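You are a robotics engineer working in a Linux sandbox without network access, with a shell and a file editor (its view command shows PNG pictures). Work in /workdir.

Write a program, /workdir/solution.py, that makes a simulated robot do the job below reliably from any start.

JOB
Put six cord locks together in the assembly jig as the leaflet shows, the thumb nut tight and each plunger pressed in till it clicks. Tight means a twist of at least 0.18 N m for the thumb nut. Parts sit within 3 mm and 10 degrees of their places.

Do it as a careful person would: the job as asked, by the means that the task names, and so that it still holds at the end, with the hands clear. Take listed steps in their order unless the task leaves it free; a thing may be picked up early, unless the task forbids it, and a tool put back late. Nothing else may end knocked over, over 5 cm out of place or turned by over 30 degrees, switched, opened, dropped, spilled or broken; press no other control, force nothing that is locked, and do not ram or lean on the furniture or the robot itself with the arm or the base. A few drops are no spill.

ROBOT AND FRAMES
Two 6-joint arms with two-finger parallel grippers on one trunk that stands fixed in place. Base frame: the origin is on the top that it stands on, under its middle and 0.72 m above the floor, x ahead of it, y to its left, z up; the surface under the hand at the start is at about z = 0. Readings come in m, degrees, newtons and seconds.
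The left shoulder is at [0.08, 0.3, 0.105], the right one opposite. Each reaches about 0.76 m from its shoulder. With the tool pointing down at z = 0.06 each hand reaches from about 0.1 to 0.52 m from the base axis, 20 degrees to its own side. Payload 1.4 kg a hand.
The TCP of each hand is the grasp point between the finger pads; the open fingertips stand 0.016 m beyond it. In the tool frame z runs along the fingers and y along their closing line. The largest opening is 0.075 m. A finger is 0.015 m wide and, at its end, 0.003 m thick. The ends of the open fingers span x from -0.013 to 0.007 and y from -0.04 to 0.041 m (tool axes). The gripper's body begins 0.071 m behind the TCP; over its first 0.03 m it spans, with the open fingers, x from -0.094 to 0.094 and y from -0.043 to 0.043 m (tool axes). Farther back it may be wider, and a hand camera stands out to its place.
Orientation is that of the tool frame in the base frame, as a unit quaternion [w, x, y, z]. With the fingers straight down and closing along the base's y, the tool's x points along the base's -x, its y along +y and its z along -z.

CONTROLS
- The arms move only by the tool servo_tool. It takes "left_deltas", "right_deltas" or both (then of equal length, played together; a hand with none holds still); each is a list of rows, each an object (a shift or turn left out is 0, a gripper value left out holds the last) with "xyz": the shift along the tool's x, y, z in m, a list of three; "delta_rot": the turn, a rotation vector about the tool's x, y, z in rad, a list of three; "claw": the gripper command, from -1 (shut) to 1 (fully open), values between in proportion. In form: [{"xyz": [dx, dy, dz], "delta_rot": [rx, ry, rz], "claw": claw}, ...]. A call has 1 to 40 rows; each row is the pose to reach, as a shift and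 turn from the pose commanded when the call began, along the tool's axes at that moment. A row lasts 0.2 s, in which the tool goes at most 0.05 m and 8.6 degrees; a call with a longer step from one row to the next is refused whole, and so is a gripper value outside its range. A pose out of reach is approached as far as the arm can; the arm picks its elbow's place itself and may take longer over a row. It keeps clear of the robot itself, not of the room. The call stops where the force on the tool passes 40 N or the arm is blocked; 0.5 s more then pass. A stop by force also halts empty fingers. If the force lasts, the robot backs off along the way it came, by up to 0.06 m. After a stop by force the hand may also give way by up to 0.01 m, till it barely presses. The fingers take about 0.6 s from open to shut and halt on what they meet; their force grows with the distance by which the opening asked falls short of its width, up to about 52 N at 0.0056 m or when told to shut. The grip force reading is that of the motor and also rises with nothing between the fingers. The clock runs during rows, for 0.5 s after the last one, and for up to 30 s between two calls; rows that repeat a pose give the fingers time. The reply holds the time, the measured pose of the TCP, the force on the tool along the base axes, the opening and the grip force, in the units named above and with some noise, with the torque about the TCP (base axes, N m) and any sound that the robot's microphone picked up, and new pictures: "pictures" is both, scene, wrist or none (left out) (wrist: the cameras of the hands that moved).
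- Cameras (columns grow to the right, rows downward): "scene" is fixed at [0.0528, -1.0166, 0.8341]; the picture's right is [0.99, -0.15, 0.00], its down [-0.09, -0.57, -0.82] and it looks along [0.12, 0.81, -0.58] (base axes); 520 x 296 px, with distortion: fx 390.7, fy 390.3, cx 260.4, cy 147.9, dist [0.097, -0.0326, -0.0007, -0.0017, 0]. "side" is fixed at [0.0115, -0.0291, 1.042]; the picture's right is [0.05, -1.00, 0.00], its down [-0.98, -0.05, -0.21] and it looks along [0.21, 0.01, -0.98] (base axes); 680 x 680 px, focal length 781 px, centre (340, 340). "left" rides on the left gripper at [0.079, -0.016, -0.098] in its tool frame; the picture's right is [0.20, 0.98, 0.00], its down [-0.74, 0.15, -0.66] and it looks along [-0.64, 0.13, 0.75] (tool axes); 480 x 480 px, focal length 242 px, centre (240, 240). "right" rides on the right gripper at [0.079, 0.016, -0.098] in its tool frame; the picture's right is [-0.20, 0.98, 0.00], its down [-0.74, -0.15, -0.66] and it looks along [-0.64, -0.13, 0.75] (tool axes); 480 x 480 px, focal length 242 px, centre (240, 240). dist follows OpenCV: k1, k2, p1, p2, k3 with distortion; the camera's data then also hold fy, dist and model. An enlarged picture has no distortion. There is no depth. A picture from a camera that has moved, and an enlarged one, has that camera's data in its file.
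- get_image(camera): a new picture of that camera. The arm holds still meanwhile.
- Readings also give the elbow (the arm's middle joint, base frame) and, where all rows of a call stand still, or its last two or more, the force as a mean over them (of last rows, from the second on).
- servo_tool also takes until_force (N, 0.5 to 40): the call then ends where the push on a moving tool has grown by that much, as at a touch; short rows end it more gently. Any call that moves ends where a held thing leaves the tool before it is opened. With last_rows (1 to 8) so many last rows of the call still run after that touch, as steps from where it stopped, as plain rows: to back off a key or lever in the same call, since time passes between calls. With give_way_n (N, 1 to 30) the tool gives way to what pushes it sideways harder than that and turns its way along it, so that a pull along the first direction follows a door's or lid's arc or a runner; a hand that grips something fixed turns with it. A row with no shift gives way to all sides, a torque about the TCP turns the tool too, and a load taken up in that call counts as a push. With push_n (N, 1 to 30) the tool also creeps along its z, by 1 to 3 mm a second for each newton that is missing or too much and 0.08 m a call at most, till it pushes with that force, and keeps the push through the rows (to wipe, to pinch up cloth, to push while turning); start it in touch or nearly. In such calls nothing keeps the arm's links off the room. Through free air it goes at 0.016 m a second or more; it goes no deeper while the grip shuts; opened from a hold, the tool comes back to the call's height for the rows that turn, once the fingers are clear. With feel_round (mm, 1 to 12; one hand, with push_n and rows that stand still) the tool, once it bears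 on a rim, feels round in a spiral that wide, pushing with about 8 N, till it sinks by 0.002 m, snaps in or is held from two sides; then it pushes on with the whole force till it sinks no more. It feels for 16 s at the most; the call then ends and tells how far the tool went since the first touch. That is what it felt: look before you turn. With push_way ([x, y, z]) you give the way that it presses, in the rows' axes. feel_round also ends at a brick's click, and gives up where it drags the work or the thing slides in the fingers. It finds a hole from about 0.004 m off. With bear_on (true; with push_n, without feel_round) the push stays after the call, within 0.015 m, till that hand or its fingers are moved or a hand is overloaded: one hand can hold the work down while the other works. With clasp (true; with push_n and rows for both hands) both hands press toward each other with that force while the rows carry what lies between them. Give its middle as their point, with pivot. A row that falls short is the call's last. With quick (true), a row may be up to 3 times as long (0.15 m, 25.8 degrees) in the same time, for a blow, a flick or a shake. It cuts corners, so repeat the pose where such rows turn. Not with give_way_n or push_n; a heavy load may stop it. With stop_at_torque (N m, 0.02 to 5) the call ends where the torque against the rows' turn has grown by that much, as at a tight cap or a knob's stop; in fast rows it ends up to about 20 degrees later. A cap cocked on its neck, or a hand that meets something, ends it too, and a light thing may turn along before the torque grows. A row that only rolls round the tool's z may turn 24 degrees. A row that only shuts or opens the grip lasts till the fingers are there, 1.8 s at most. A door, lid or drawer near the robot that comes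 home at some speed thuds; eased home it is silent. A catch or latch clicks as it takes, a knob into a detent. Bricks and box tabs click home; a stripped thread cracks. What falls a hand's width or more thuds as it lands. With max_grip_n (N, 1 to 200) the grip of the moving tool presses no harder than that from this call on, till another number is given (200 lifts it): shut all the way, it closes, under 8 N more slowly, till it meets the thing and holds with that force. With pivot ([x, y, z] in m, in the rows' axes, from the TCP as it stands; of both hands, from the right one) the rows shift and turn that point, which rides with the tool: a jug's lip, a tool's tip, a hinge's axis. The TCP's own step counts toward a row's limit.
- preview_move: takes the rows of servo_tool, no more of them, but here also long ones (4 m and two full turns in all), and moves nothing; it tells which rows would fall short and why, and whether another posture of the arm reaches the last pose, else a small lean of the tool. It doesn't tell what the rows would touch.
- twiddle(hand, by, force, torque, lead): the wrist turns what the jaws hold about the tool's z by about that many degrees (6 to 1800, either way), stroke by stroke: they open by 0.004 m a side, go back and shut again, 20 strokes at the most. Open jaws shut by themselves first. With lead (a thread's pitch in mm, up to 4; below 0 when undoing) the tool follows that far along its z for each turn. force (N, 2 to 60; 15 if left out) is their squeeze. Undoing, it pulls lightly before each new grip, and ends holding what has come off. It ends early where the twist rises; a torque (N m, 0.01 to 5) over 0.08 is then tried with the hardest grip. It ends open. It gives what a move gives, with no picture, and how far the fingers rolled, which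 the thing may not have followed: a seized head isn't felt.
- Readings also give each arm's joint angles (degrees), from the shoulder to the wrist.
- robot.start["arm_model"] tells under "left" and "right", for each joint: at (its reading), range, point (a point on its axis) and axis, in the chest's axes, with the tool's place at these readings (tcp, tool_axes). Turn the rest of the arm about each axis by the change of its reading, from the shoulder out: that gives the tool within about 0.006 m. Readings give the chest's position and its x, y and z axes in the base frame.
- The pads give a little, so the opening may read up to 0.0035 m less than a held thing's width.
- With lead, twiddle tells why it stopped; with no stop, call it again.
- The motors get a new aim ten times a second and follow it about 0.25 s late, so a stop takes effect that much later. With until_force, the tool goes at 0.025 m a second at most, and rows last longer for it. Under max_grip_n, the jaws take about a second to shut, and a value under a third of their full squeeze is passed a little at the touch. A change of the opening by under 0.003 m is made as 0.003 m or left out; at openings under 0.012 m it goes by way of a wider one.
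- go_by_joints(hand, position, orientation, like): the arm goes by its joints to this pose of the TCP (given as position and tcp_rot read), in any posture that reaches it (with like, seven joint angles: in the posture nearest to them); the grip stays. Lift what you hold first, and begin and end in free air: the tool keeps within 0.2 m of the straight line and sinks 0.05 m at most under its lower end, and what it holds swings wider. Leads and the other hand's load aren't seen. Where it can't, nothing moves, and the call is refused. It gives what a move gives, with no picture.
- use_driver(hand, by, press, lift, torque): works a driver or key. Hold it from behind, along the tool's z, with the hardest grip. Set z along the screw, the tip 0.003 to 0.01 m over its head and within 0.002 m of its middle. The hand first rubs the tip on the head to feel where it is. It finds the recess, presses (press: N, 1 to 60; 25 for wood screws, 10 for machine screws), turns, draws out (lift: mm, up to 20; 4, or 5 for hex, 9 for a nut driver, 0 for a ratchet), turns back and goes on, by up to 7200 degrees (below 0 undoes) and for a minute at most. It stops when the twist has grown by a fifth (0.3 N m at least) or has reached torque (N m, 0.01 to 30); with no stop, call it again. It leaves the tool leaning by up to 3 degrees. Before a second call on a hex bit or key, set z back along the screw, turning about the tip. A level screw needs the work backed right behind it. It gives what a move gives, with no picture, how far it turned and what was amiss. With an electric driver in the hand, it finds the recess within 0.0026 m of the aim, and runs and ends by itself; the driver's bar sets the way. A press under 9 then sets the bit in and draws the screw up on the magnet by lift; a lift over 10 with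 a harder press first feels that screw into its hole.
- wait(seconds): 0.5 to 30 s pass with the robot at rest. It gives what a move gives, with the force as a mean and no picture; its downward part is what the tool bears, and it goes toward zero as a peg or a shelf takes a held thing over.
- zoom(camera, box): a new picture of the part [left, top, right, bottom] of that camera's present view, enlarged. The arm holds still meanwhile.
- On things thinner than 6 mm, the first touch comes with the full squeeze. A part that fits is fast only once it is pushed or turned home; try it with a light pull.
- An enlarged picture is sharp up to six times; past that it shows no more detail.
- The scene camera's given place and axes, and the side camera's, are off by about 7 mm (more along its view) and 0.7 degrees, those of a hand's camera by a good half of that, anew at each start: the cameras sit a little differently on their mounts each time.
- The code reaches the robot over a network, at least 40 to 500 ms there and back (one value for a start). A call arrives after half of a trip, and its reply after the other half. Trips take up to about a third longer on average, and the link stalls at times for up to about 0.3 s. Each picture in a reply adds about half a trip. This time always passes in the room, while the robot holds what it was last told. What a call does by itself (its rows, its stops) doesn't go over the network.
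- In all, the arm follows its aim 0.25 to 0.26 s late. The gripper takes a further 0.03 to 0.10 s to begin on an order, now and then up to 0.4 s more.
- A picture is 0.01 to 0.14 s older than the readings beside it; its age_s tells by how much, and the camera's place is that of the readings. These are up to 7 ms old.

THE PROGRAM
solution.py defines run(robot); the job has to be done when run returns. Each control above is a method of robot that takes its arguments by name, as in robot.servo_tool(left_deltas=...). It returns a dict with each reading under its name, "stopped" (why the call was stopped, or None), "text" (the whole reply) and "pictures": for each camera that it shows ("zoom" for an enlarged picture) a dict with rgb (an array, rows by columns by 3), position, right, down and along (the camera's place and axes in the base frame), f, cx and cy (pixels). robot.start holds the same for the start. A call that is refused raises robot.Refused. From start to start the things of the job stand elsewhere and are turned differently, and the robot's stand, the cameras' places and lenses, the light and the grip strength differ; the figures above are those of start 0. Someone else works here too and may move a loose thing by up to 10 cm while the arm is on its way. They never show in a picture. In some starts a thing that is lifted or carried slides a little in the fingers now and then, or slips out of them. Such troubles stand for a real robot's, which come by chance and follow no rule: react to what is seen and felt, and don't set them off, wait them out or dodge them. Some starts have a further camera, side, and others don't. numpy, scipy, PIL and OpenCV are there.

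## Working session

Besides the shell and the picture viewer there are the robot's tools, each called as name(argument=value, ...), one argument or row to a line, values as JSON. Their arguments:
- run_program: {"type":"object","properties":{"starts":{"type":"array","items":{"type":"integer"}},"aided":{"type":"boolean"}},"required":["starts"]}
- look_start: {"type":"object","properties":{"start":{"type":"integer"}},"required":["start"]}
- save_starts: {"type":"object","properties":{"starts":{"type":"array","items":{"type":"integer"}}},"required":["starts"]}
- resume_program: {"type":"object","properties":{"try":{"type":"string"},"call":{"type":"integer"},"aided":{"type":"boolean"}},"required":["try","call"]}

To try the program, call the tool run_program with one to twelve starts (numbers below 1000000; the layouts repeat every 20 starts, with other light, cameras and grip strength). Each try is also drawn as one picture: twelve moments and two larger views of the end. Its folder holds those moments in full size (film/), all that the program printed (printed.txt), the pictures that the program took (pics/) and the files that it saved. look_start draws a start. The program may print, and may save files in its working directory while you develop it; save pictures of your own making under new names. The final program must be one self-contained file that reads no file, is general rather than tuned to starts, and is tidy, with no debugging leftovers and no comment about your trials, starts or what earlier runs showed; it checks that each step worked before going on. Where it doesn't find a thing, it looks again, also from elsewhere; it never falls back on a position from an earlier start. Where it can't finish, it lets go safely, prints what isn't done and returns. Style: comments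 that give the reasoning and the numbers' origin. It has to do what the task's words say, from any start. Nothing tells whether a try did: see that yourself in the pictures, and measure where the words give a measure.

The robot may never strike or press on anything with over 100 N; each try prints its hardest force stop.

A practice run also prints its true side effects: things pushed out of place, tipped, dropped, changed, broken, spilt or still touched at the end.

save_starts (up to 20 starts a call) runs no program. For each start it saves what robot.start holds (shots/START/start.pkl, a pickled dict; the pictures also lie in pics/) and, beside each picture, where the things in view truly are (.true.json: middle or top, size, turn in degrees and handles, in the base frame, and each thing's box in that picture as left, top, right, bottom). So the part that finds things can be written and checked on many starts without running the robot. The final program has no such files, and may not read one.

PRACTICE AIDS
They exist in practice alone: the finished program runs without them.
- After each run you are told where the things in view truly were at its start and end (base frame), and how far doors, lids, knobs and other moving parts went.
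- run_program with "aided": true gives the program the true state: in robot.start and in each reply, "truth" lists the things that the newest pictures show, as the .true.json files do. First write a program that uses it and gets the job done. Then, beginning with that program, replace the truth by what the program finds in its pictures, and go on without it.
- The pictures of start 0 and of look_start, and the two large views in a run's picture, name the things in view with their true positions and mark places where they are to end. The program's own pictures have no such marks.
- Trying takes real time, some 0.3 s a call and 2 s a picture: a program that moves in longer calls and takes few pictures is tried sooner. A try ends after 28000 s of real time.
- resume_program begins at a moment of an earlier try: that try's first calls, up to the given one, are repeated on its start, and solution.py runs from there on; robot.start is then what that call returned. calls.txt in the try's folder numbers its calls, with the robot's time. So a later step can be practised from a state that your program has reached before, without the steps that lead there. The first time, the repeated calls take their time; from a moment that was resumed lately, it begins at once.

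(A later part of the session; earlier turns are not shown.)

```bash
cd /workdir && cat src/a_head.py src/b_geometry.py src/c_body.py src/d_arm.py
```

```text
"""Puts six ball cord locks together in the assembly jig, in the order of the leaflet:
balls, keeper bar, thumb nut, springs, plungers.

Lengths are in mm and angles in rad; metres appear only in calls to the robot. A pose is a
4 x 4 matrix, and most functions take whole stacks of them. The bench top is z = 0.
"""
import itertools
import re
from collections import namedtuple
from contextlib import suppress
from functools import cache

import cv2
import numpy as np
from scipy.ndimage import gaussian_filter1d
from scipy.spatial.transform import Rotation

DEG = np.pi / 180
X, Y, Z = np.eye(3)
# ---------------------------------------------------------------------------------------------
# Geometry
# ---------------------------------------------------------------------------------------------

def pose(rotation=np.eye(3), place=(0, 0, 0)):
    place = np.asarray(place, float)
    result = np.zeros(np.broadcast_shapes(rotation.shape[:-2], place.shape[:-1]) + (4, 4))
    result[..., :3, :3], result[..., :3, 3], result[..., 3, 3] = rotation, place, 1
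    return result


def shift(place):
    return pose(place=place)


def turn(axis, angle, through=(0, 0, 0)):
    """A turn about a unit axis through a point (Rodrigues' formula)."""
    cross = np.cross(np.eye(3), axis)
    angle = np.asarray(angle, float)[..., None, None]
    rotation = np.eye(3) + np.sin(angle) * cross + (1 - np.cos(angle)) * (cross @ cross)
    return pose(rotation, through - rotation @ np.asarray(through, float))


def nudge(six):
    """The pose given by a rotation vector and a shift."""
    return pose(Rotation.from_rotvec(six[..., :3]).as_matrix(), six[..., 3:])


def flat(x, y, yaw, z=0):
    return shift(np.stack(np.broadcast_arrays(x, y, z), -1)) @ turn(Z, yaw)


def inverse(poses):
    back = np.swapaxes(poses[..., :3, :3], -1, -2)
    return pose(back, -(back @ poses[..., :3, 3:])[..., 0])


def origin(poses):
    return poses[..., :3, 3]


def carry(poses, points):
    return np.atleast_2d(points) @ np.swapaxes(poses[..., :3, :3], -1, -2) + poses[..., None, :3, 3]


def rotation_vector(poses):
    return Rotation.from_matrix(poses[..., :3, :3]).as_rotvec()


def yaw_of(poses):
    return np.arctan2(poses[..., 1, 0], poses[..., 0, 0])


def tilt_of(poses):
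    return np.arccos(np.clip(poses[..., 2, 2], -1, 1))


def length(vectors):
    return np.sqrt(np.einsum('...i,...i', vectors, vectors))


def unit(vectors):
    return vectors / np.maximum(length(vectors), 1e-12)[..., None]


def grid(*axes):
    """All combinations of the values, one flat array for each axis."""
    return [a.ravel() for a in np.meshgrid(*axes, indexing='ij')]


def between(first, last, count):
    """So many even steps of a straight move; the first pose is left out."""
    share = np.arange(1, count + 1)[:, None] / count
    change = inverse(first) @ last
    return first @ nudge(share * np.r_[rotation_vector(change), origin(change)])


# The arm with all joints at zero, seen from its foot (from robot.start["arm_model"]): yaw, three
# pitch joints, the wrist's side swing and the roll. The limits lie 2 degrees inside the ranges,
# but the shoulder leans back only half way: nothing looks behind the robot.
SIDE = {'left': 1, 'right': -1}
JOINT_AXES = np.array([Z, Y, Y, Y, X, Z])
JOINT_POINTS = np.array([[0, 0, 0], [20, 0, 105], [20, 0, 369],
                         [265, 0, 429], [265, 0, 355], [265, 0, 355.]])
TOOL_DOWN = pose(np.diag([-1., 1, -1]))
TOOL_AT_ZERO = shift([221, 0, 188.75]) @ TOOL_DOWN
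LOWEST = np.array([-148, -44, -88, -178, -88, -118]) * DEG
HIGHEST = np.array([148, 118, 85, -2, 88, 118]) * DEG


def link_poses(joints):
    """How each of the six links has moved from its place at zero."""
    turns = [turn(axis, joints[..., k], JOINT_POINTS[k]) for k, axis in enumerate(JOINT_AXES)]
    return list(itertools.accumulate(turns, np.matmul))


def forward(joints):
    return link_poses(joints)[-1] @ TOOL_AT_ZERO


def backward(tools):
    """Joint angles (elbow up) for tool poses seen from the arm's foot; NaN where out of reach."""
    wrist = carry(tools @ inverse(TOOL_AT_ZERO), JOINT_POINTS[4])[..., 0, :]
    yaw = np.arctan2(wrist[..., 1], wrist[..., 0])
    rest = turn(Z, -yaw) @ tools @ TOOL_DOWN
    pitch = np.arctan2(rest[..., 0, 2], rest[..., 2, 2])
    swing = -np.arcsin(np.clip(rest[..., 1, 2], -1, 1))
    roll = np.arctan2(rest[..., 1, 0], rest[..., 1, 1])
    upper, fore, drop = np.diff(JOINT_POINTS[1:5], axis=0)
    out = length(wrist[..., :2]) - JOINT_POINTS[1, 0] - drop[2] * np.sin(pitch)
    up = wrist[..., 2] - JOINT_POINTS[1, 2] - drop[2] * np.cos(pitch)
    a, b = length(upper), length(fore)
    cosine = (out ** 2 + up ** 2 - a * a - b * b) / (2 * a * b)
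    bend = np.arccos(np.where(abs(cosine) <= 1, cosine, np.nan))
    shoulder = np.arctan2(out, up) - np.arctan2(b * np.sin(bend), a + b * np.cos(bend))
    elbow = bend - np.arctan2(fore[0], fore[2])
    return np.stack([yaw, shoulder, elbow, pitch - shoulder - elbow, swing, roll], -1)


def joint_room(joints):
    """How far the nearest joint is from its limit, or the elbow from straight (at -76 degrees).
    A wall can stand 195 mm beside an arm, so its bulky elbow leans out by 110 mm at most."""
    room = np.minimum(joints - LOWEST, HIGHEST - joints).min(-1)
    lean = (264 * np.sin(-joints[..., 1]) - 20) * abs(np.sin(joints[..., 0]))
    return np.nan_to_num(np.min([room, (joints[..., 2] + 76 * DEG) / 5, (110 - lean) / 264], 0), nan=-1)
# ---------------------------------------------------------------------------------------------
# The robot's shape, as balls (x, y, z, radius) that were laid over enlarged pictures of it
# ---------------------------------------------------------------------------------------------

TIP = 16            # the fingertips stand this far beyond the TCP
TIP_HALF = 6.5      # half the width of a finger's end
WIDEST = 75


def beads(first, last, radius):
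    """A row of overlapping balls."""
    count = int(length(np.subtract(last, first)) / max(1.3 * radius, 2.5)) + 2
    return np.c_[np.linspace(first, last, count), np.full(count, radius)]


def moved(poses, balls):
    centres = carry(poses, balls[:, :3])
    return np.concatenate([centres, np.broadcast_to(balls[:, 3:], centres.shape[:-1] + (1,))], -1)


def separation(some, others):
    """The narrowest gap between two sets of balls."""
    apart = length(some[..., :, None, :3] - others[..., None, :, :3])
    return (apart - some[..., :, None, 3] - others[..., None, :, 3]).min((-1, -2))


def finger_shape():
    """A wedge: straight on the camera's side, slanting at 43 degrees to a heel on the other."""
    rows = []
    for back in (1.4, 3.5, 6, 9, 12, 16, 20, 25, 31, 38, 47, 56, 66):
        radius = np.interp(back, [0, 23, 66], [1.4, 3.3, 13])
        heel = -TIP_HALF - back * np.tan(43 * DEG) + 1.37 * radius
        rows.append(beads([TIP_HALF - radius, radius, TIP - back], [heel, radius, TIP - back],
                          radius))
    return np.vstack(rows + [beads([-95, 6, -54], [-95, 18, -54], 6)])


FINGER = finger_shape()
UPPER_ARM = np.vstack([beads([0, 0, 0], [0, 0, 45], 48), beads([20, 0, 105], [20, 0, 369], 42)])
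FOREARM = beads([45, 0, 415], [265, 0, 429], 40)
WRIST = beads([265, 0, 355], [312, 0, 355], 40)


def fingers(gap):
    one = FINGER + [0, gap / 2, 0, 0]
    return np.vstack([one, one * [1, -1, 1, 1]])


def palm():
    slides = [beads([x, -32, -70], [x, 32, -70], 21) for x in (-80, -56, -32, -8)]
    return np.vstack(slides + [beads([-44, 0, -105], [-44, 0, -166], 35)])


def camera_stalk(side):
    return np.vstack([beads([-10, 0, -115], [70, -15 * side, -112], 9), [88, -17 * side, -108, 21]])
# ---------------------------------------------------------------------------------------------
# One arm: where it truly is, how it moves, what its camera sees
# ---------------------------------------------------------------------------------------------

class Trouble(Exception):
    """A step did not work; the caller looks again and has another go."""

    def __init__(self, what, gravity=1):
        super().__init__(what)
        self.gravity = gravity      # how much patience it uses up


# What separates the true arm from its readings, as expected values and spreads. In order: the
# foot's tilt and shift, the joints' zeros, their sag per N m of the arm's own weight, the fingers'
# shift from the wrist, and the camera's tilt and shift on its mount.
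FOOT, ZEROS, SAG, HAND, MOUNT = slice(0, 6), slice(6, 12), slice(12, 18), slice(18, 21), slice(21, 27)
USUAL_ERRORS = np.r_[np.zeros(12), np.array([0, .045, .04, .5, 1.2, 0]) * DEG, np.zeros(9)]
ERROR_SPREAD = np.r_[[DEG] * 3, [3] * 3, np.array([.5, .6, .6, 2.5, 2.5, 2.5]) * DEG,
                     np.array([.01, .035, .06, .35, .7, .01]) * DEG, [1.5] * 3, [DEG] * 3, 4, 4, 8]
GIVE = np.array([.15, .15, .15, 2.8, 2.8, 2.8]) * DEG   # per N m, from the readings while pressing
YAW_PLAY = .14 * DEG    # the first joint's backlash either way, which no reading shows
# Rough masses (kg) and their places for links 2 to 6; the sag figures take up their scale.
LINK_MASSES = [(1.47, [20, 0, 237]), (.98, [140, 0, 420]), (.47, [300, 0, 375]),
               (.4, [265, 0, 350]), (.6, [265, 0, 270])]
PARKED = np.array([8, -20, 15, -15, 0, 0]) * DEG
FOCAL, PICTURE = 242.1, 480
CAMERA_PLACES = {'left': [78.6, -16.6, -97.7], 'right': [78.45, 15.95, -99.3]}    # as the pictures give them


def weight_torques(joints):
    links = link_poses(joints)
    torques, load, moment = np.zeros_like(joints), 0, 0
    for k in range(5, 0, -1):
        mass, place = LINK_MASSES[k - 1]
        load, moment = load + mass, moment + mass * carry(links[k], place)[..., 0, :]
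        lever = moment - load * carry(links[k], JOINT_POINTS[k])[..., 0, :]
        axis = links[k][..., :3, :3] @ JOINT_AXES[k]
        torques[..., k] = 9.81e-3 * (axis[..., 1] * lever[..., 0] - axis[..., 0] * lever[..., 1])
    return torques


def give_under_push(joints):
    """How far each joint gives way for each newton that pushes the fingertips up. They lie 44 mm
    off the soft wrist's axis, so a plain push down would swing them aside."""
    steps = np.eye(6) * 1e-3
    return GIVE * carry(forward(joints + steps) - forward(joints), TIP * Z)[:, 0, 2]


class Arm:
    def __init__(self, robot, hand):
        self.robot, self.hand, self.side = robot, hand, SIDE[hand]
        s = self.side
        self.mirror = np.array([s, 1, 1, 1, s, s])
        self.foot = shift([60, 300 * s, 0])
        axes = [[.2029 * s, -.7386, -.6429], [.9792, .153 * s, .1332 * s], [0, -.6566, .7543]]
        self.given_mount = pose(Rotation.from_matrix(axes).as_matrix(), CAMERA_PLACES[hand])
        self.errors = USUAL_ERRORS.copy()
        self.refused, self.bumps = [], []   # postures that the robot turned down, or was stopped in
        self.lag = np.zeros(3)              # what the short moves since the last long one fell short by
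        self.heard_click = False
        self.note(robot.start)
        self.aim = self.read    # where the last command would bring a free hand, as read

    # -- true poses from readings, and back --

    def tool_at(self, joints, errors=None):
        errors = self.errors if errors is None else errors
        true = joints + errors[ZEROS] + errors[SAG] * weight_torques(joints)
        return self.foot @ nudge(errors[FOOT]) @ forward(true) @ shift(errors[HAND])

    def joints_for(self, tools):
        foot, hand = self.foot @ nudge(self.errors[FOOT]), shift(self.errors[HAND])
        true = backward(inverse(foot) @ tools @ inverse(hand)) - self.errors[ZEROS]
        return true - self.errors[SAG] * weight_torques(true)

    def mount(self, errors=None):
        return self.given_mount @ nudge((self.errors if errors is None else errors)[MOUNT])

    @property
    def tool(self):
        return self.tool_at(self.joints)

    def note(self, reply):
        self.reply = reply
        w, x, y, z = reply[self.hand + '_tcp_rot']
        self.read = pose(Rotation.from_quat([x, y, z, w]).as_matrix(),
                         np.array(reply[self.hand + '_position']) * 1000)
        self.joints = backward(inverse(self.foot) @ self.read)
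        self.gap = reply[self.hand + '_finger_gap'] * 1000
        self.force = reply[self.hand + '_contact_force'][2]     # upward, and about the upright
        self.twist = reply[self.hand + '_wrist_torque'][2]
        text = reply.get('text', '')
        self.stopped = reply.get('stopped') or 'out of reach' in text
        self.heard_click |= bool(re.search('heard:.*(snap|click)', text))

    # -- moving --

    def rows(self, path):
        steps = inverse(self.aim) @ self.foot @ forward(path)
        spins = rotation_vector(steps)
        for before, spin in zip(spins, spins[1:]):
            if length(spin - before) > np.pi:       # past half a turn it goes on the same way round
                spin -= 2 * np.pi * unit(spin)
        return [{'xyz': (origin(step) / 1000).tolist(), 'delta_rot': spin.tolist()}
                for step, spin in zip(steps, spins)]

    def servo(self, rows, **options):
        try:
            self.note(self.robot.servo_tool(**{self.hand + '_deltas': rows}, **options))
        except self.robot.Refused as refusal:
            raise Trouble(f'a move was refused: {refusal}') from refusal

    def send(self, path, gap=None, **options):
        """Plays rows of joint angles. The aim follows the command, touching or not."""
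        rows = self.rows(path)
        if gap is not None:
            rows[-1]['claw'] = 2 * gap / WIDEST - 1
        self.servo(rows, **options)
        self.aim = self.read if self.stopped else self.foot @ forward(path[-1])

    def allows(self, path):
        """Near its own body the robot has the last word; what it turns down is remembered."""
        if body_room(self, path).min() > SURELY_CLEAR:
            return True
        path = path[::-(len(path) // 40 + 1)][::-1]
        answer = self.robot.preview_move(**{self.hand + '_deltas': self.rows(path)})['text']
        if short := re.search(r'fall short: row (\d+)', answer):
            self.refused.append(path[int(short[1]) - 1])
        return not short

    def allows_posture(self, joints):
        parked = PARKED * self.mirror
        way = np.vstack([np.linspace(self.joints, parked, 9)[1:], np.linspace(parked, joints, 25)[1:]])
        if body_room(self, joints[None])[0] > SURELY_CLEAR or self.allows(way):
            return True
        self.refused.append(joints)
        return False

    def follow(self, path, gap=None, **options):
        """Goes through free air. Calls are kept short, so that none turns by half a turn."""
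        pieces = np.array_split(path, (len(path) + 19) // 20)
        self.lag = np.zeros(3)
        for piece in pieces:
            came = np.vstack([self.joints, piece])
            self.send(piece, **(dict(options, gap=gap) if piece is pieces[-1] else {}))
            if 'left the tool' in self.reply['text']:
                raise Trouble(f'a part has slipped out of the {self.hand} hand')
            if self.stopped or length(origin(self.aim) - origin(self.read)) > 12:
                self.bumps.append(self.joints)
                aimed = backward(inverse(self.foot) @ self.aim)
                self.send(came[abs(came - aimed).max(1).argmin()::-1])
                raise Trouble(f'the {self.hand} arm was held up', 3)
            self.aim = self.read

    def reach(self, tool, gap=None, step=12):
        """A short straight move. It goes by the difference from the reading, so that it also takes
        out what the soft joints have left undone. If that adds up, the hand is pressing on something."""
        change = inverse(self.tool) @ tool
        count = 1 + int(max(length(origin(change)) / step, length(rotation_vector(change)) / (6 * DEG)))
        path = self.joints_for(between(self.tool, tool, count))
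        if joint_room(path).min() < -DEG or not self.allows(path):
            raise Trouble(f"the {self.hand} arm can't get there")
        self.send(path, gap)
        self.lag += origin(self.aim) - origin(self.read)
        self.aim = self.read
        note('lag', self.lag)
        if self.stopped or length(self.lag) > 6:
            if not self.stopped:
                self.aim = shift(self.lag) @ self.read
            self.lag = np.zeros(3)
            raise Trouble(f'something is in the way of the {self.hand} hand')

    def ease(self):
        """Stops pressing."""
        self.aim, self.lag = shift(self.lag) @ self.read, np.zeros(3)
        self.send(self.joints[None])

    def close_in(self, tool, attempt):
        """Each new aim scatters the hand by half a millimetre, so later corrections go part way."""
        self.reach(between(self.tool, tool, min(attempt + 1, 2))[0])

    def settle(self, tool, within):
        for attempt in range(5):
            if length(origin(self.tool) - origin(tool)) > within:
                self.close_in(tool, attempt)

    def set_fingers(self, gap, squeeze=200):
        self.servo([{'claw': 2 * gap / WIDEST - 1}], max_grip_n=squeeze)

    def view(self, box=None):
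        """A new picture, or an enlarged part of one."""
        if box is None:
            return View(self, self.robot.get_image(camera=self.hand)['pictures'][self.hand])
        return View(self, self.robot.zoom(camera=self.hand, box=box)['pictures']['zoom'])

    def close_up(self, point, across=0):
        """An enlarged picture (six times at most) that shows so many mm around a point."""
        x, y, z = carry(inverse(self.tool @ self.mount()), point)[0]
        size = int(np.clip(across * FOCAL * length(np.array([x, y, z])) / z ** 2, PICTURE / 6, PICTURE))
        left, top = np.clip(FOCAL * np.array([x, y]) / z + (PICTURE - size) / 2, 0, PICTURE - size)
        return self.view(box=[int(left), int(top), int(left) + size, int(top) + size])


def joint_steps(first, last):
    """Rows from one posture to another, eased at both ends and within 50 mm and 8.6 degrees."""
    tools = forward(np.linspace(first, last, 13))
    shifted = length(np.diff(origin(tools), axis=0)).max() / 45
    turned = length(rotation_vector(inverse(tools[:-1]) @ tools[1:])).max() / (7.8 * DEG)
    speeds = np.r_[.2, .5, np.ones(int(12 * max(shifted, turned))), .5, .2, .05]
    return first + np.cumsum(speeds)[:, None] / speeds.sum() * (last - first)
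```

```bash
cd /workdir && cat src/k_bench.py src/l_hands.py; cat dev/rig.py
```

```text
# ---------------------------------------------------------------------------------------------
# Looking round the bench
# ---------------------------------------------------------------------------------------------

# Postures of the left arm (the right one mirrors them) from which its half of the bench is seen
# from several sides. In them and between them it stays 95 mm above the bench and off the stands.
SURVEY = np.array([
    [8, -30, 38, -14, 20, -60], [-42, -10, 34, -6, 28, -74], [-4, -24, 36, -8, 26, -80],
    [-10, 22, 4, -24, 36, -90], [-42, 20, 0, -10, 42, -106], [-56, 40, -38, -6, 8, -52],
    [-74, -2, 24, -8, 10, -54], [-68, -27, 27, -14, 4, 100], [-18, -22, 38, -14, -20, 62],
    [4, -12, 40, -44, -42, 108], [-58, -4, 22, -26, -18, 94], [-34, 38, -38, -6, -8, 110],
    [2, 24, -6, -10, -40, 88], [12, 18, -2, -14, -14, 80]]) * DEG


def find_bar(views):
    blue = top_view(views, map(blueness, views), map_points(2, BAR_HEIGHT))
    score, *place = best_rectangle(blue, 1 - blue, 2, *np.ptp(BAR.points, axis=0)[:2])
    if score < .2:
        raise Trouble("the keeper bar isn't to be seen")
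    return flat(*place, BAR_HEIGHT)


class Bench:
    """The two arms and what they know of the bench. One arm works while the other is parked."""

    def __init__(self, robot):
        self.robot = robot
        self.arms = [Arm(robot, hand) for hand in SIDE]
        self.calibration = self.scene = None
        self.stains = np.zeros(MAP_SIZE[::-1], bool)    # patches that turned out to be no part

    def make_way_for(self, arm):
        for other in self.arms:
            if other is not arm:
                self.park(other)

    def travel(self, arm, joints, gap=None, load=NO_LOAD, without=()):
        self.make_way_for(arm)
        arm.follow(plan_way(self.scene, self.scene.solids(without), arm, joints, arm.gap, load), gap)

    def park(self, arm):
        parked = PARKED * arm.mirror
        if abs(arm.joints - parked).max() > 4 * DEG:
            arm.follow(plan_way(self.scene, self.scene.solids(), arm, parked, arm.gap)
                       if self.scene else joint_steps(arm.joints, parked))

    def survey(self, fingertips=None):
        """Pictures of the whole bench. Close-ups of the fingertips go into a dict, if one is given."""
        views = []
        for arm in self.arms:
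            self.make_way_for(None)
            for count, joints in enumerate(SURVEY * arm.mirror):
                arm.follow(joint_steps(arm.joints, joints), WIDEST, pictures='wrist')
                views.append(View(arm, arm.reply['pictures'][arm.hand]))
                if fingertips is not None and count % 2:
                    for side, mark in TIP_MARKS.items():
                        column, row = (views[-1].pixels(carry(views[-1].tool, mark))[0] - 40).round()
                        box = [int(edge) for edge in (column, row, column + 80, row + 80)]
                        fingertips.setdefault((arm, side), []).append(arm.view(box))
            arm.follow(joint_steps(arm.joints, PARKED * arm.mirror))
        return views

    def get_bearings(self):
        fingertips = {}
        views = self.survey(fingertips)
        note('SURVEY', self, views, fingertips)
        self.calibration = Calibration(self.arms, views, fingertips)
        self.calibration.fit()
        scene = Scene(self.calibration.fixtures)
        scene.parts.append(Part(BAR, find_bar(views)))
        scene.map_tall_things(views)
        self.scene = scene
        self.search(views, origin(self.arms[1].tool))
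        if self.missing():      # it may have been moved meanwhile
            self.search(self.survey(), origin(scene.jig))

    def face(self, point, side):
        """Turns a hand's camera on a point, as nearly as can be from that side. Returns the arm."""
        for arm in self.arms:
            camera = arm.tool @ arm.mount()
            x, y, z = carry(inverse(camera), point)[0]
            in_picture = abs(x) < .8 * z and -.8 * z < y < -.28 * z     # clear above the fingers
            if in_picture and sight_cost(self.scene, camera[None], point, side)[0] < 10:
                return arm
        arm, joints = plan_look(self.scene, self.arms, point, side)
        self.travel(arm, joints, WIDEST)
        return arm

    def look(self, point, side=None):
        return self.face(point, side).close_up(point, 46)

    def look_round(self, point):
        views = []
        for side in (None, *unit(np.array([[-1, 1, 1.2], [1, 1, 1.2], [1, -1, 1.2], [-1, -1, 1.2]]))):
            with suppress(Trouble):
                views.append(self.look(point, side))
        return views

    def missing(self):
        return [shape for shape, places in PLACES.items()
                if sum(part.shape is shape for part in self.scene.parts) < len(places)]

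    def inspect(self, point, reach=12):
        """Looks closely for a missing part near a point, notes it, and tells whether it was there."""
        scene, floor = self.scene, self.scene.floor(point)
        try:    # on the keeper bar, a dark part stands out from the holes only when seen aslant
            view = self.look(np.r_[point[:2], floor + 7], unit(Z + .6 * scene.jig[:3, 1]) if floor > POST_TOP else None)
        except Trouble:
            return False
        shape, place, share = recognise(view, point, floor, WAYS_TO_LIE, reach, scene.credible)
        if shape and scene.floor(Part(shape, place).middle) != floor:
            point = Part(shape, place).middle
            shape, place, share = recognise(view, point, scene.floor(point), [shape], reach, scene.credible)
        if shape is BALL and BALL in self.missing() and (share < .7 or tilt_of(place) > DEG):
            views = self.look_round(origin(place)) or [view]
            place = rolled_ball(views, origin(place))
            note('rolled', origin(place), tilt_of(place) / DEG, self.robot.near('ball', origin(place)), views=(views, BALL, place))
        note('inspect', point, floor, shape and (shape.name, Part(shape, place).middle, tilt_of(place) // DEG, round(share, 2)), view=(view, shape, place))
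        if shape in self.missing():
            part = Part(shape, scene.off_walls(shape, place))
            if all(length((part.middle - other.middle)[:2]) > 6
                   for other in scene.parts if other.shape is part.shape):
                scene.parts.append(part)
                return True
        return False

    def inspect_all(self, spots):
        for spot in spots:
            if self.missing():
                self.inspect(spot)

    def unexplained(self, marked):
        """Points in the marked patches (a 1 mm map) that no known thing accounts for."""
        points, left = map_points(1, 0)[marked], np.zeros(marked.shape, np.uint8)
        left[marked] = beside(self.scene.solids(), points).min(1) > 2.5
        depth = smooth(cv2.distanceTransform(left, cv2.DIST_L2, 5), 1)
        return map_points(1, 0)[(depth > 1.3) & (depth == cv2.dilate(depth, disc(9)))]

    def inspect_patches(self, marked, at):
        """Goes from patch to patch, one arm's side first, as long as parts are missing."""
        marked = marked & ~self.stains
        while self.missing() and len(spots := self.unexplained(marked)):
            at = min(spots, key=lambda spot: length(spot - at) + 300 * (spot[1] * at[1] < 0))
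            apart = length(map_points(1, 0) - at)
            marked &= apart > 8
            if not self.inspect(at, 10):
                self.stains |= apart < 10

    def search(self, views, near, everywhere=False):
        """Finds what is missing, the clearest patches first. Steel doesn't show from afar on pale
        things, so the tray's pockets and the jig's tabs are looked at from close by."""
        scene, points = self.scene, map_points(1, 4)
        unlike = least_unlike_mat(views, points) * (length(points) > 58) * (points[..., 0] > 10)
        scene.parts = [part for part in scene.parts if part.fitted or part.shape is BAR
                       or unlike[length(points - part.middle * [1, 1, 0]) < 6].max(initial=0) > .06]
        if BAR in self.missing():
            scene.parts.append(Part(BAR, find_bar(views)))
        unlike[unlike > .95] = 0
        aside = scene.off_tall_things(points)
        x, y = points[..., 0], points[..., 1]
        likely = everywhere | (x < 540) & ((x > 118) | (abs(abs(y) - 300) > 125))   # off the arms' plates
        self.inspect_patches((unlike > .085) & (aside > 20) & likely, near)
        self.inspect_all(carry(scene.fixtures['ball tray'], np.outer(TRAY_POCKETS, Y)))
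        self.inspect_all(carry(scene.jig, [[0, -150, 0], [0, 150, 0]]))
        self.inspect_patches((unlike > .07) & (aside > 3) & likely, near)

    def comb(self):
        """The last resort: a new search, then close-ups all over the jig, the trays and the bar."""
        self.stains[:] = False
        self.search(self.survey(), origin(self.scene.jig), everywhere=True)
        spots = map_points(20, 0).reshape(-1, 3)
        solids = self.scene.solids([part for part in self.scene.parts if part.shape is not BAR])
        self.inspect_all(spots[beside(solids, spots).min(1) < 12])

    def find_again(self, part):
        """Looks for a part that was set down or lost: where it should be, then everywhere."""
        self.scene.parts.remove(part)
        if part.shape is BAR or not self.inspect(part.middle, 14):
            self.search(self.survey(), part.middle)
        if part.shape not in self.missing():
            self.scene.parts[-1].failures = part.failures
# ---------------------------------------------------------------------------------------------
# Picking up, carrying, lining up, letting go
# ---------------------------------------------------------------------------------------------

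DOUBT = 3       # a hand knows its place to about 1.5 mm sideways and 0.5 mm in height
SQUEEZE = {BALL: 20, BAR: 30, NUT: 40, SPRING: 10, PLUNGER: 25}     # N
# How deep a part is in its place when it is let go, and how much too high it may be by then.
ENTRY = {BALL: (6, 5), BAR: (16, 3.5), NUT: (7, 3.5), SPRING: (4.5, 2), PLUNGER: (6, 2.5)}
STIFFNESS = 3       # N for each mm that a hand is pushed off its aim


def raised(poses, height):
    return shift(height * Z) @ poses


def at_height(place, height):
    return raised(place, height - place[2, 3])


def bounding_balls(shape):
    if shape is BAR:
        return np.vstack([beads([x, -133, -5.5], [x, 133, -5.5], 6.5) for x in (-12.5, 0, 12.5)])
    return np.r_[shape.middle, length(shape.points - shape.middle).max()][None]


class Carry:
    """One hand taking one part from where it lies to where a move lets it go."""

    def __init__(self, bench, part, move):
        self.bench, self.part, self.move = bench, part, move
        self.scene, self.arm, self.shape = bench.scene, move.arm, part.shape
        self.held = None        # the part's pose in the tool's frame
        self.picked_at = None
        self.arm.heard_click = False
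        self.offset = np.eye(4)     # what the jig's rims show the hand's reading to be off by

    def opening(self, tool):
        """A gap that shares the room fairly between the part and its neighbours."""
        solids = self.scene.solids([self.part])
        spares = np.arange(3, 13)
        rooms = [self.scene.room(moved(tool, fingers(self.move.width + s)), solids) for s in spares]
        return self.move.width + spares[np.argmax(np.minimum(rooms, spares / 2) + spares / 50)]

    def picture(self, place):
        if self.shape is BAR:
            return self.arm.view()
        return self.arm.close_up(carry(place, self.shape.middle)[0], 42)

    def track(self):
        """Finds the part again below the open hand."""
        view, place = self.picture(self.part.place), self.part.place
        score, place = (1, place) if self.shape is BAR else match(view, self.shape, [place], 7, DOUBT)[0]
        share, place = settled(view, self.shape, place, DOUBT)
        note('track', score, share, origin(place) - origin(self.part.place), view=(view, self.shape, place))
        if score > .42 and share > .3:
            self.part.place = place
        elif self.scene.sight_room(self.part.middle, view.camera) > 2:     # else something hides it
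            raise Trouble(f"the {self.shape.name} isn't where it was")

    def home_in(self, height, within):
        """Backlash swallows part of a small move, so the hand looks again after each."""
        for _ in range(4):
            self.track()
            tool = raised(self.part.place @ self.move.grip, height)
            if length((origin(tool) - origin(self.arm.tool))[:2]) < within:
                break
            self.arm.reach(tool)

    def pick(self):
        arm, part, grip = self.arm, self.part, self.move.grip
        self.bench.travel(arm, arm.joints_for(raised(part.place @ grip, HOVER)), self.opening(part.place @ grip))
        self.home_in(HOVER - 4, 1.2)
        arm.reach(raised(part.place @ grip, 2.5), step=8)
        arm.settle(part.place @ grip, .8)
        self.home_in(0, 1.2)
        note('down', origin(arm.tool) - origin(part.place @ grip))
        held = inverse(arm.tool) @ part.place
        arm.set_fingers(0, SQUEEZE[self.shape])
        self.held = shift(Y * (inverse(grip) - held)[1, 3]) @ held      # the fingers centre it
        self.check_hold()
        self.picked_at = arm.tool
        arm.reach(raised(arm.tool, HOVER))
        self.check_hold()

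    def check_hold(self):
        """For a move to a free spot any hold will do."""
        if self.arm.gap < 3 or self.move.last and not -4 < self.arm.gap - self.move.width < 2.5:
            raise Trouble(f"the fingers don't have the {self.shape.name}")

    def fit_hold(self, view, place):
        if self.shape is not BAR:
            place = match(view, self.shape, [place], 4, DOUBT)[0][1]
        spread = [.05, .05, .01] if self.shape is NUT else [1.5, 4, 4]    # the nut's tilt hardly shows
        fit = refine_any_spin if self.move.last else refine
        return fit(view, self.shape, place, spread, DOUBT, view.tool[:3, :3])

    def see_hold(self):
        """Measures how the part sits in the fingers."""
        self.check_hold()
        view = self.picture(self.arm.tool @ self.held)
        place = view.tool @ self.held
        if self.shape is SPRING:
            # A small lean hardly shows, so another one than before has to match clearly better.
            leans = turn(view.tool[:3, 1], np.array([0, -8, 8, -16, 16, -26, 26]) * DEG, origin(place))
            share, place = max(match(view, SPRING, leans @ place, 4, DOUBT),
                               key=lambda found: found[0] - .25 * tilt_of(inverse(place) @ found[1]))
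        else:
            swings = turn(view.tool[:3, 1], np.arange(-90, 91, 15) * DEG, carry(place, HEAD * Z)[0]) @ place
            share, place = self.fit_hold(view, place)
            if self.shape is PLUNGER and share < .6:    # a knock swings it about its round head
                share, place = max((self.fit_hold(view, swing) for swing in swings), key=lambda fit: fit[0])
        note('hold', self.arm.gap, share, carry(inverse(view.tool) @ place - self.held, self.shape.middle)[0], rotation_vector(inverse(view.tool) @ place @ inverse(self.held)) / DEG, view=(view, self.shape, place))
        if share < .3:
            raise Trouble(f'the {self.shape.name} has slid in the fingers')
        self.held = inverse(view.tool) @ place

    def go_over(self, place):
        load = moved(self.held, bounding_balls(self.shape))
        self.bench.travel(self.arm, self.arm.joints_for(self.tool_for(place)), None, load, [self.part])
        self.check_hold()

    def approach(self, place):
        """Goes to a pose over the jig and measures the hold. A spring or a plunger is measured
        just beside the jig, where neither the bar nor a dark ball lies behind it in the picture."""
        if self.shape not in (SPRING, PLUNGER):
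            self.go_over(place)
            self.see_hold()
            return
        stops = shift(np.outer([-45, 45, 0], self.scene.jig[:3, 0])) @ place
        joints = self.arm.joints_for(stops @ inverse(self.held))
        room = arm_room(self.scene, self.scene.solids([self.part]), self.arm, joints, self.arm.gap)
        self.go_over(stops[np.argmax(room.round())])
        self.see_hold()
        if tilt_of(self.held) < 145 * DEG:
            raise Trouble(f'the {self.shape.name} has swung in the fingers')
        self.go_over(place)

    @property
    def place(self):
        return self.offset @ self.arm.tool @ self.held

    def tool_for(self, place):
        """The hand rights a part that sits askew in the fingers, as far as its joints and the bench allow."""
        planned = pose(inverse(self.move.grip)[:3, :3], origin(self.held))
        holds = np.concatenate([[self.held], between(self.held, planned, 6)])
        tools = inverse(self.offset) @ place @ inverse(holds)
        room = np.minimum(joint_room(self.arm.joints_for(tools)) / DEG - 2.5, headroom(tools))
        return tools[np.minimum(room, 0).argmax()]

    def line_up(self, place):
        """Brings the held part to a pose over the jig, going by the jig's rims in the picture.
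        A short last step leaves the joints as they will be on the way down."""
        self.arm.reach(self.tool_for(raised(place, 2)))
        for attempt in range(7):
            self.arm.close_in(self.tool_for(place), max(attempt - 1, 0))
            self.offset = self.bench.calibration.locate(self.arm.view())
            off = origin(self.place) - origin(place)
            note('line', off, rotation_vector(self.place @ inverse(place)) / DEG)
            if length(off[:2]) < .6 and abs(off[2]) < 2:
                break
        self.check_hold()

    def is_at(self, place, slack, free_force):
        """A hand that presses has given way by more than its joints show, so the force counts too."""
        off = origin(self.place) - origin(place)
        note('at', off, self.arm.force - free_force)
        return length(off[:2]) < 2 and off[2] + (self.arm.force - free_force) / STIFFNESS < slack

    def insert(self):
        """Takes the part into its place in the jig and lets it go there."""
        arm, goal, (depth, slack) = self.arm, self.move.release, ENTRY[self.shape]
        for attempt in range(1 if self.shape is NUT else 4):    # a nut that jams tips in the fingers
            self.approach(raised(goal, max(HOVER, depth + 14)))
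            self.line_up(raised(goal, depth + 3))
            free_force = arm.force
            # Many small steps shake a part off a rim; the aim lies a little too low, to press.
            arm.send(arm.joints_for(between(arm.tool, raised(self.tool_for(goal), -1.5), 10)))
            if attempt > 1 and not self.is_at(goal, slack, free_force):
                arm.servo([{}] * 3, push_n=8, feel_round=2, push_way=(-arm.tool[2, :3]).tolist())
                arm.aim, free_force = arm.read, arm.force
                note('feel', arm.reply['text'].split('chest axes')[-1].replace('\n', '|'))
            if self.shape in (BALL, NUT):
                self.see_hold()
            if self.is_at(goal, slack, free_force):
                self.let_go()
                return
            arm.reach(raised(arm.tool, HOVER))
        raise Trouble(f"the {self.shape.name} doesn't go in")

    def let_go(self):
        self.part.place, self.held = self.place, None
        self.arm.set_fingers(max(self.opening(self.arm.tool), self.arm.gap + 4))
        self.arm.reach(raised(self.arm.tool, HOVER))

    def set_down(self):
        self.go_over(raised(self.move.release, HOVER))
        with suppress(Trouble):
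            self.see_hold()
        tool = self.tool_for(self.move.release)
        lowest = carry(tool @ self.held, self.shape.points)[:, 2].min()
        tool = raised(tool, max(.2 - lowest, -headroom(tool[None])[0]))
        with suppress(Trouble):
            for height in (6, 3, 1.5, 0):
                self.arm.reach(raised(tool, height), step=8)
                if self.arm.lag[2] < -2.5:      # it has touched down early
                    self.arm.ease()
                    break
        self.let_go()

    def give_up(self):
        """Frees the hand. What it has lifted and still holds goes back to where it came from."""
        if self.held is None:
            self.arm.reach(raised(self.arm.tool, HOVER))
            return
        if self.picked_at is not None and self.arm.gap > 3:
            with suppress(Trouble):
                self.arm.reach(raised(self.arm.tool, HOVER))
                self.go_over(raised(self.picked_at, HOVER) @ self.held)
                self.arm.reach(raised(self.picked_at, 2), step=4)
        self.let_go()
"""dev harness: counts calls, keeps truth, checkpoints."""
import pickle,os,time,numpy as np
np.set_printoptions(precision=2,suppress=True,linewidth=190)
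T0=time.time();CAP=[4000]
class Spy:
    def __init__(s,robot,n=0): s.r=robot;s.n=n;s.truth={};s.start=robot.start;s.Refused=robot.Refused;s.last=[];SPY[0]=s
    def __reduce__(s): return (str,('',))
    def __getattr__(s,k):
        def f(**kw):
            if time.time()-T0>CAP[0]: raise SystemError('time cap')
            s.n+=1;r=getattr(s.r,k)(**kw)
            open('replies.txt','a').write('%d %s %s || %s\n'%(s.n,k,{a:(len(b),b[-1]) if 'deltas' in a else b for a,b in kw.items()},r.get('text','').replace('\n',' | ')))
            if r.get('truth'): s.last=r['truth']
            return r
        return f
    def near(s,name,p):
        c=[t for t in s.last if name in t['name']]
        if not c: return None
        t=min(c,key=lambda t:np.linalg.norm(np.array(t['centre'])*1000-p));return (np.array(t['centre'])*1000).round(1),t.get('yaw'),t.get('tilt')
def save(B):
    os.makedirs('ck',exist_ok=True);V=B.calibration.views;B.calibration.views=[];R=[a.reply for a in B.arms]
    for a in B.arms: a.reply=None
    pickle.dump(B,open('ck/%d.pkl'%B.robot.n,'wb'));B.calibration.views=V
    for a,r in zip(B.arms,R): a.reply=r
def load(robot,run,n):
    B=pickle.load(open(f'/workdir/runs/{run}/ck/{n}.pkl','rb'));B.robot=Spy(robot,n)
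    for a in B.arms: a.robot=B.robot;a.refused=getattr(a,'refused',[])
    r=robot.start if 'left_position' in robot.start else B.robot.wait(seconds=.5)
    for a in B.arms:
        old=a.read;a.note(r)
        if abs(old-a.read).max()>1: print('DIVERGED',a.hand,(old-a.read)[:3,3]);a.aim=a.read
    import lib
    for p in B.scene.parts:
        p.shape={s.name:s for s in lib.GRIPS}[p.shape.name]
        if 'place' in p.__dict__: p.place=p.__dict__.pop('place')
    J=lib.Job.__new__(lib.Job);lib.Bench.__init__,I=(lambda s,r:None),lib.Bench.__init__;luck=B.luck;lib.Job.__init__(B,None);B.luck=luck;lib.Bench.__init__=I
    return B
SPY=[None];NT=[];NI=[0]
def note(*a,view=None,views=None):
    import cv2,lib
    n=SPY[0].n if SPY[0] else 0
    if a[0]=='TROUBLE':
        NT.append(1)
        if len(NT)>9: CAP[0]=0
    if a[0]=='inspect':
        NI[0]=0 if a[-1] else NI[0]+1
        if NI[0]>90: CAP[0]=0
    if a[0]=='SURVEY':
        R=[x.reply for x in a[1].arms]
        for x in a[1].arms: x.reply=None
        pickle.dump(a[1:],open('s.pkl','wb'))
        for x,r in zip(a[1].arms,R): x.reply=r
        return
    if a[0]=='CHECKPOINT': save(a[1]);a=('ck','%.0f'%time.process_time())
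    s=' '.join('%.2f'%x if isinstance(x,(float,np.floating)) else str(x) for x in a)
    open('log.txt','a').write(f'{n} {s}\n')
    for k,(v,S,T) in enumerate([view] if view else [(v,*views[1:]) for v in views[0]] if views else []):
        a=(a[0].rstrip('01234')+str(k),) if views else a
        os.makedirs('v',exist_ok=True);im=v.rgb.copy()
        if S is not None:
            for p in v.pixels(lib.carry(T,S.edges(v,T)[0])): cv2.circle(im,tuple((np.clip(p,-99,999)*16).astype(int)),12,(255,60,0),-1,16,4)
        cv2.putText(im,f'{n} {s[:24]}',(3,24),0,.8,(255,255,0),2);cv2.imwrite('v/%04d_%s.jpg'%(n,a[0]),im[...,::-1])
        arm,v.arm=v.arm,None;pickle.dump((v,S and S.name,T),open('v/%04d_%s.pkl'%(n,a[0]),'wb'));v.arm=arm
```

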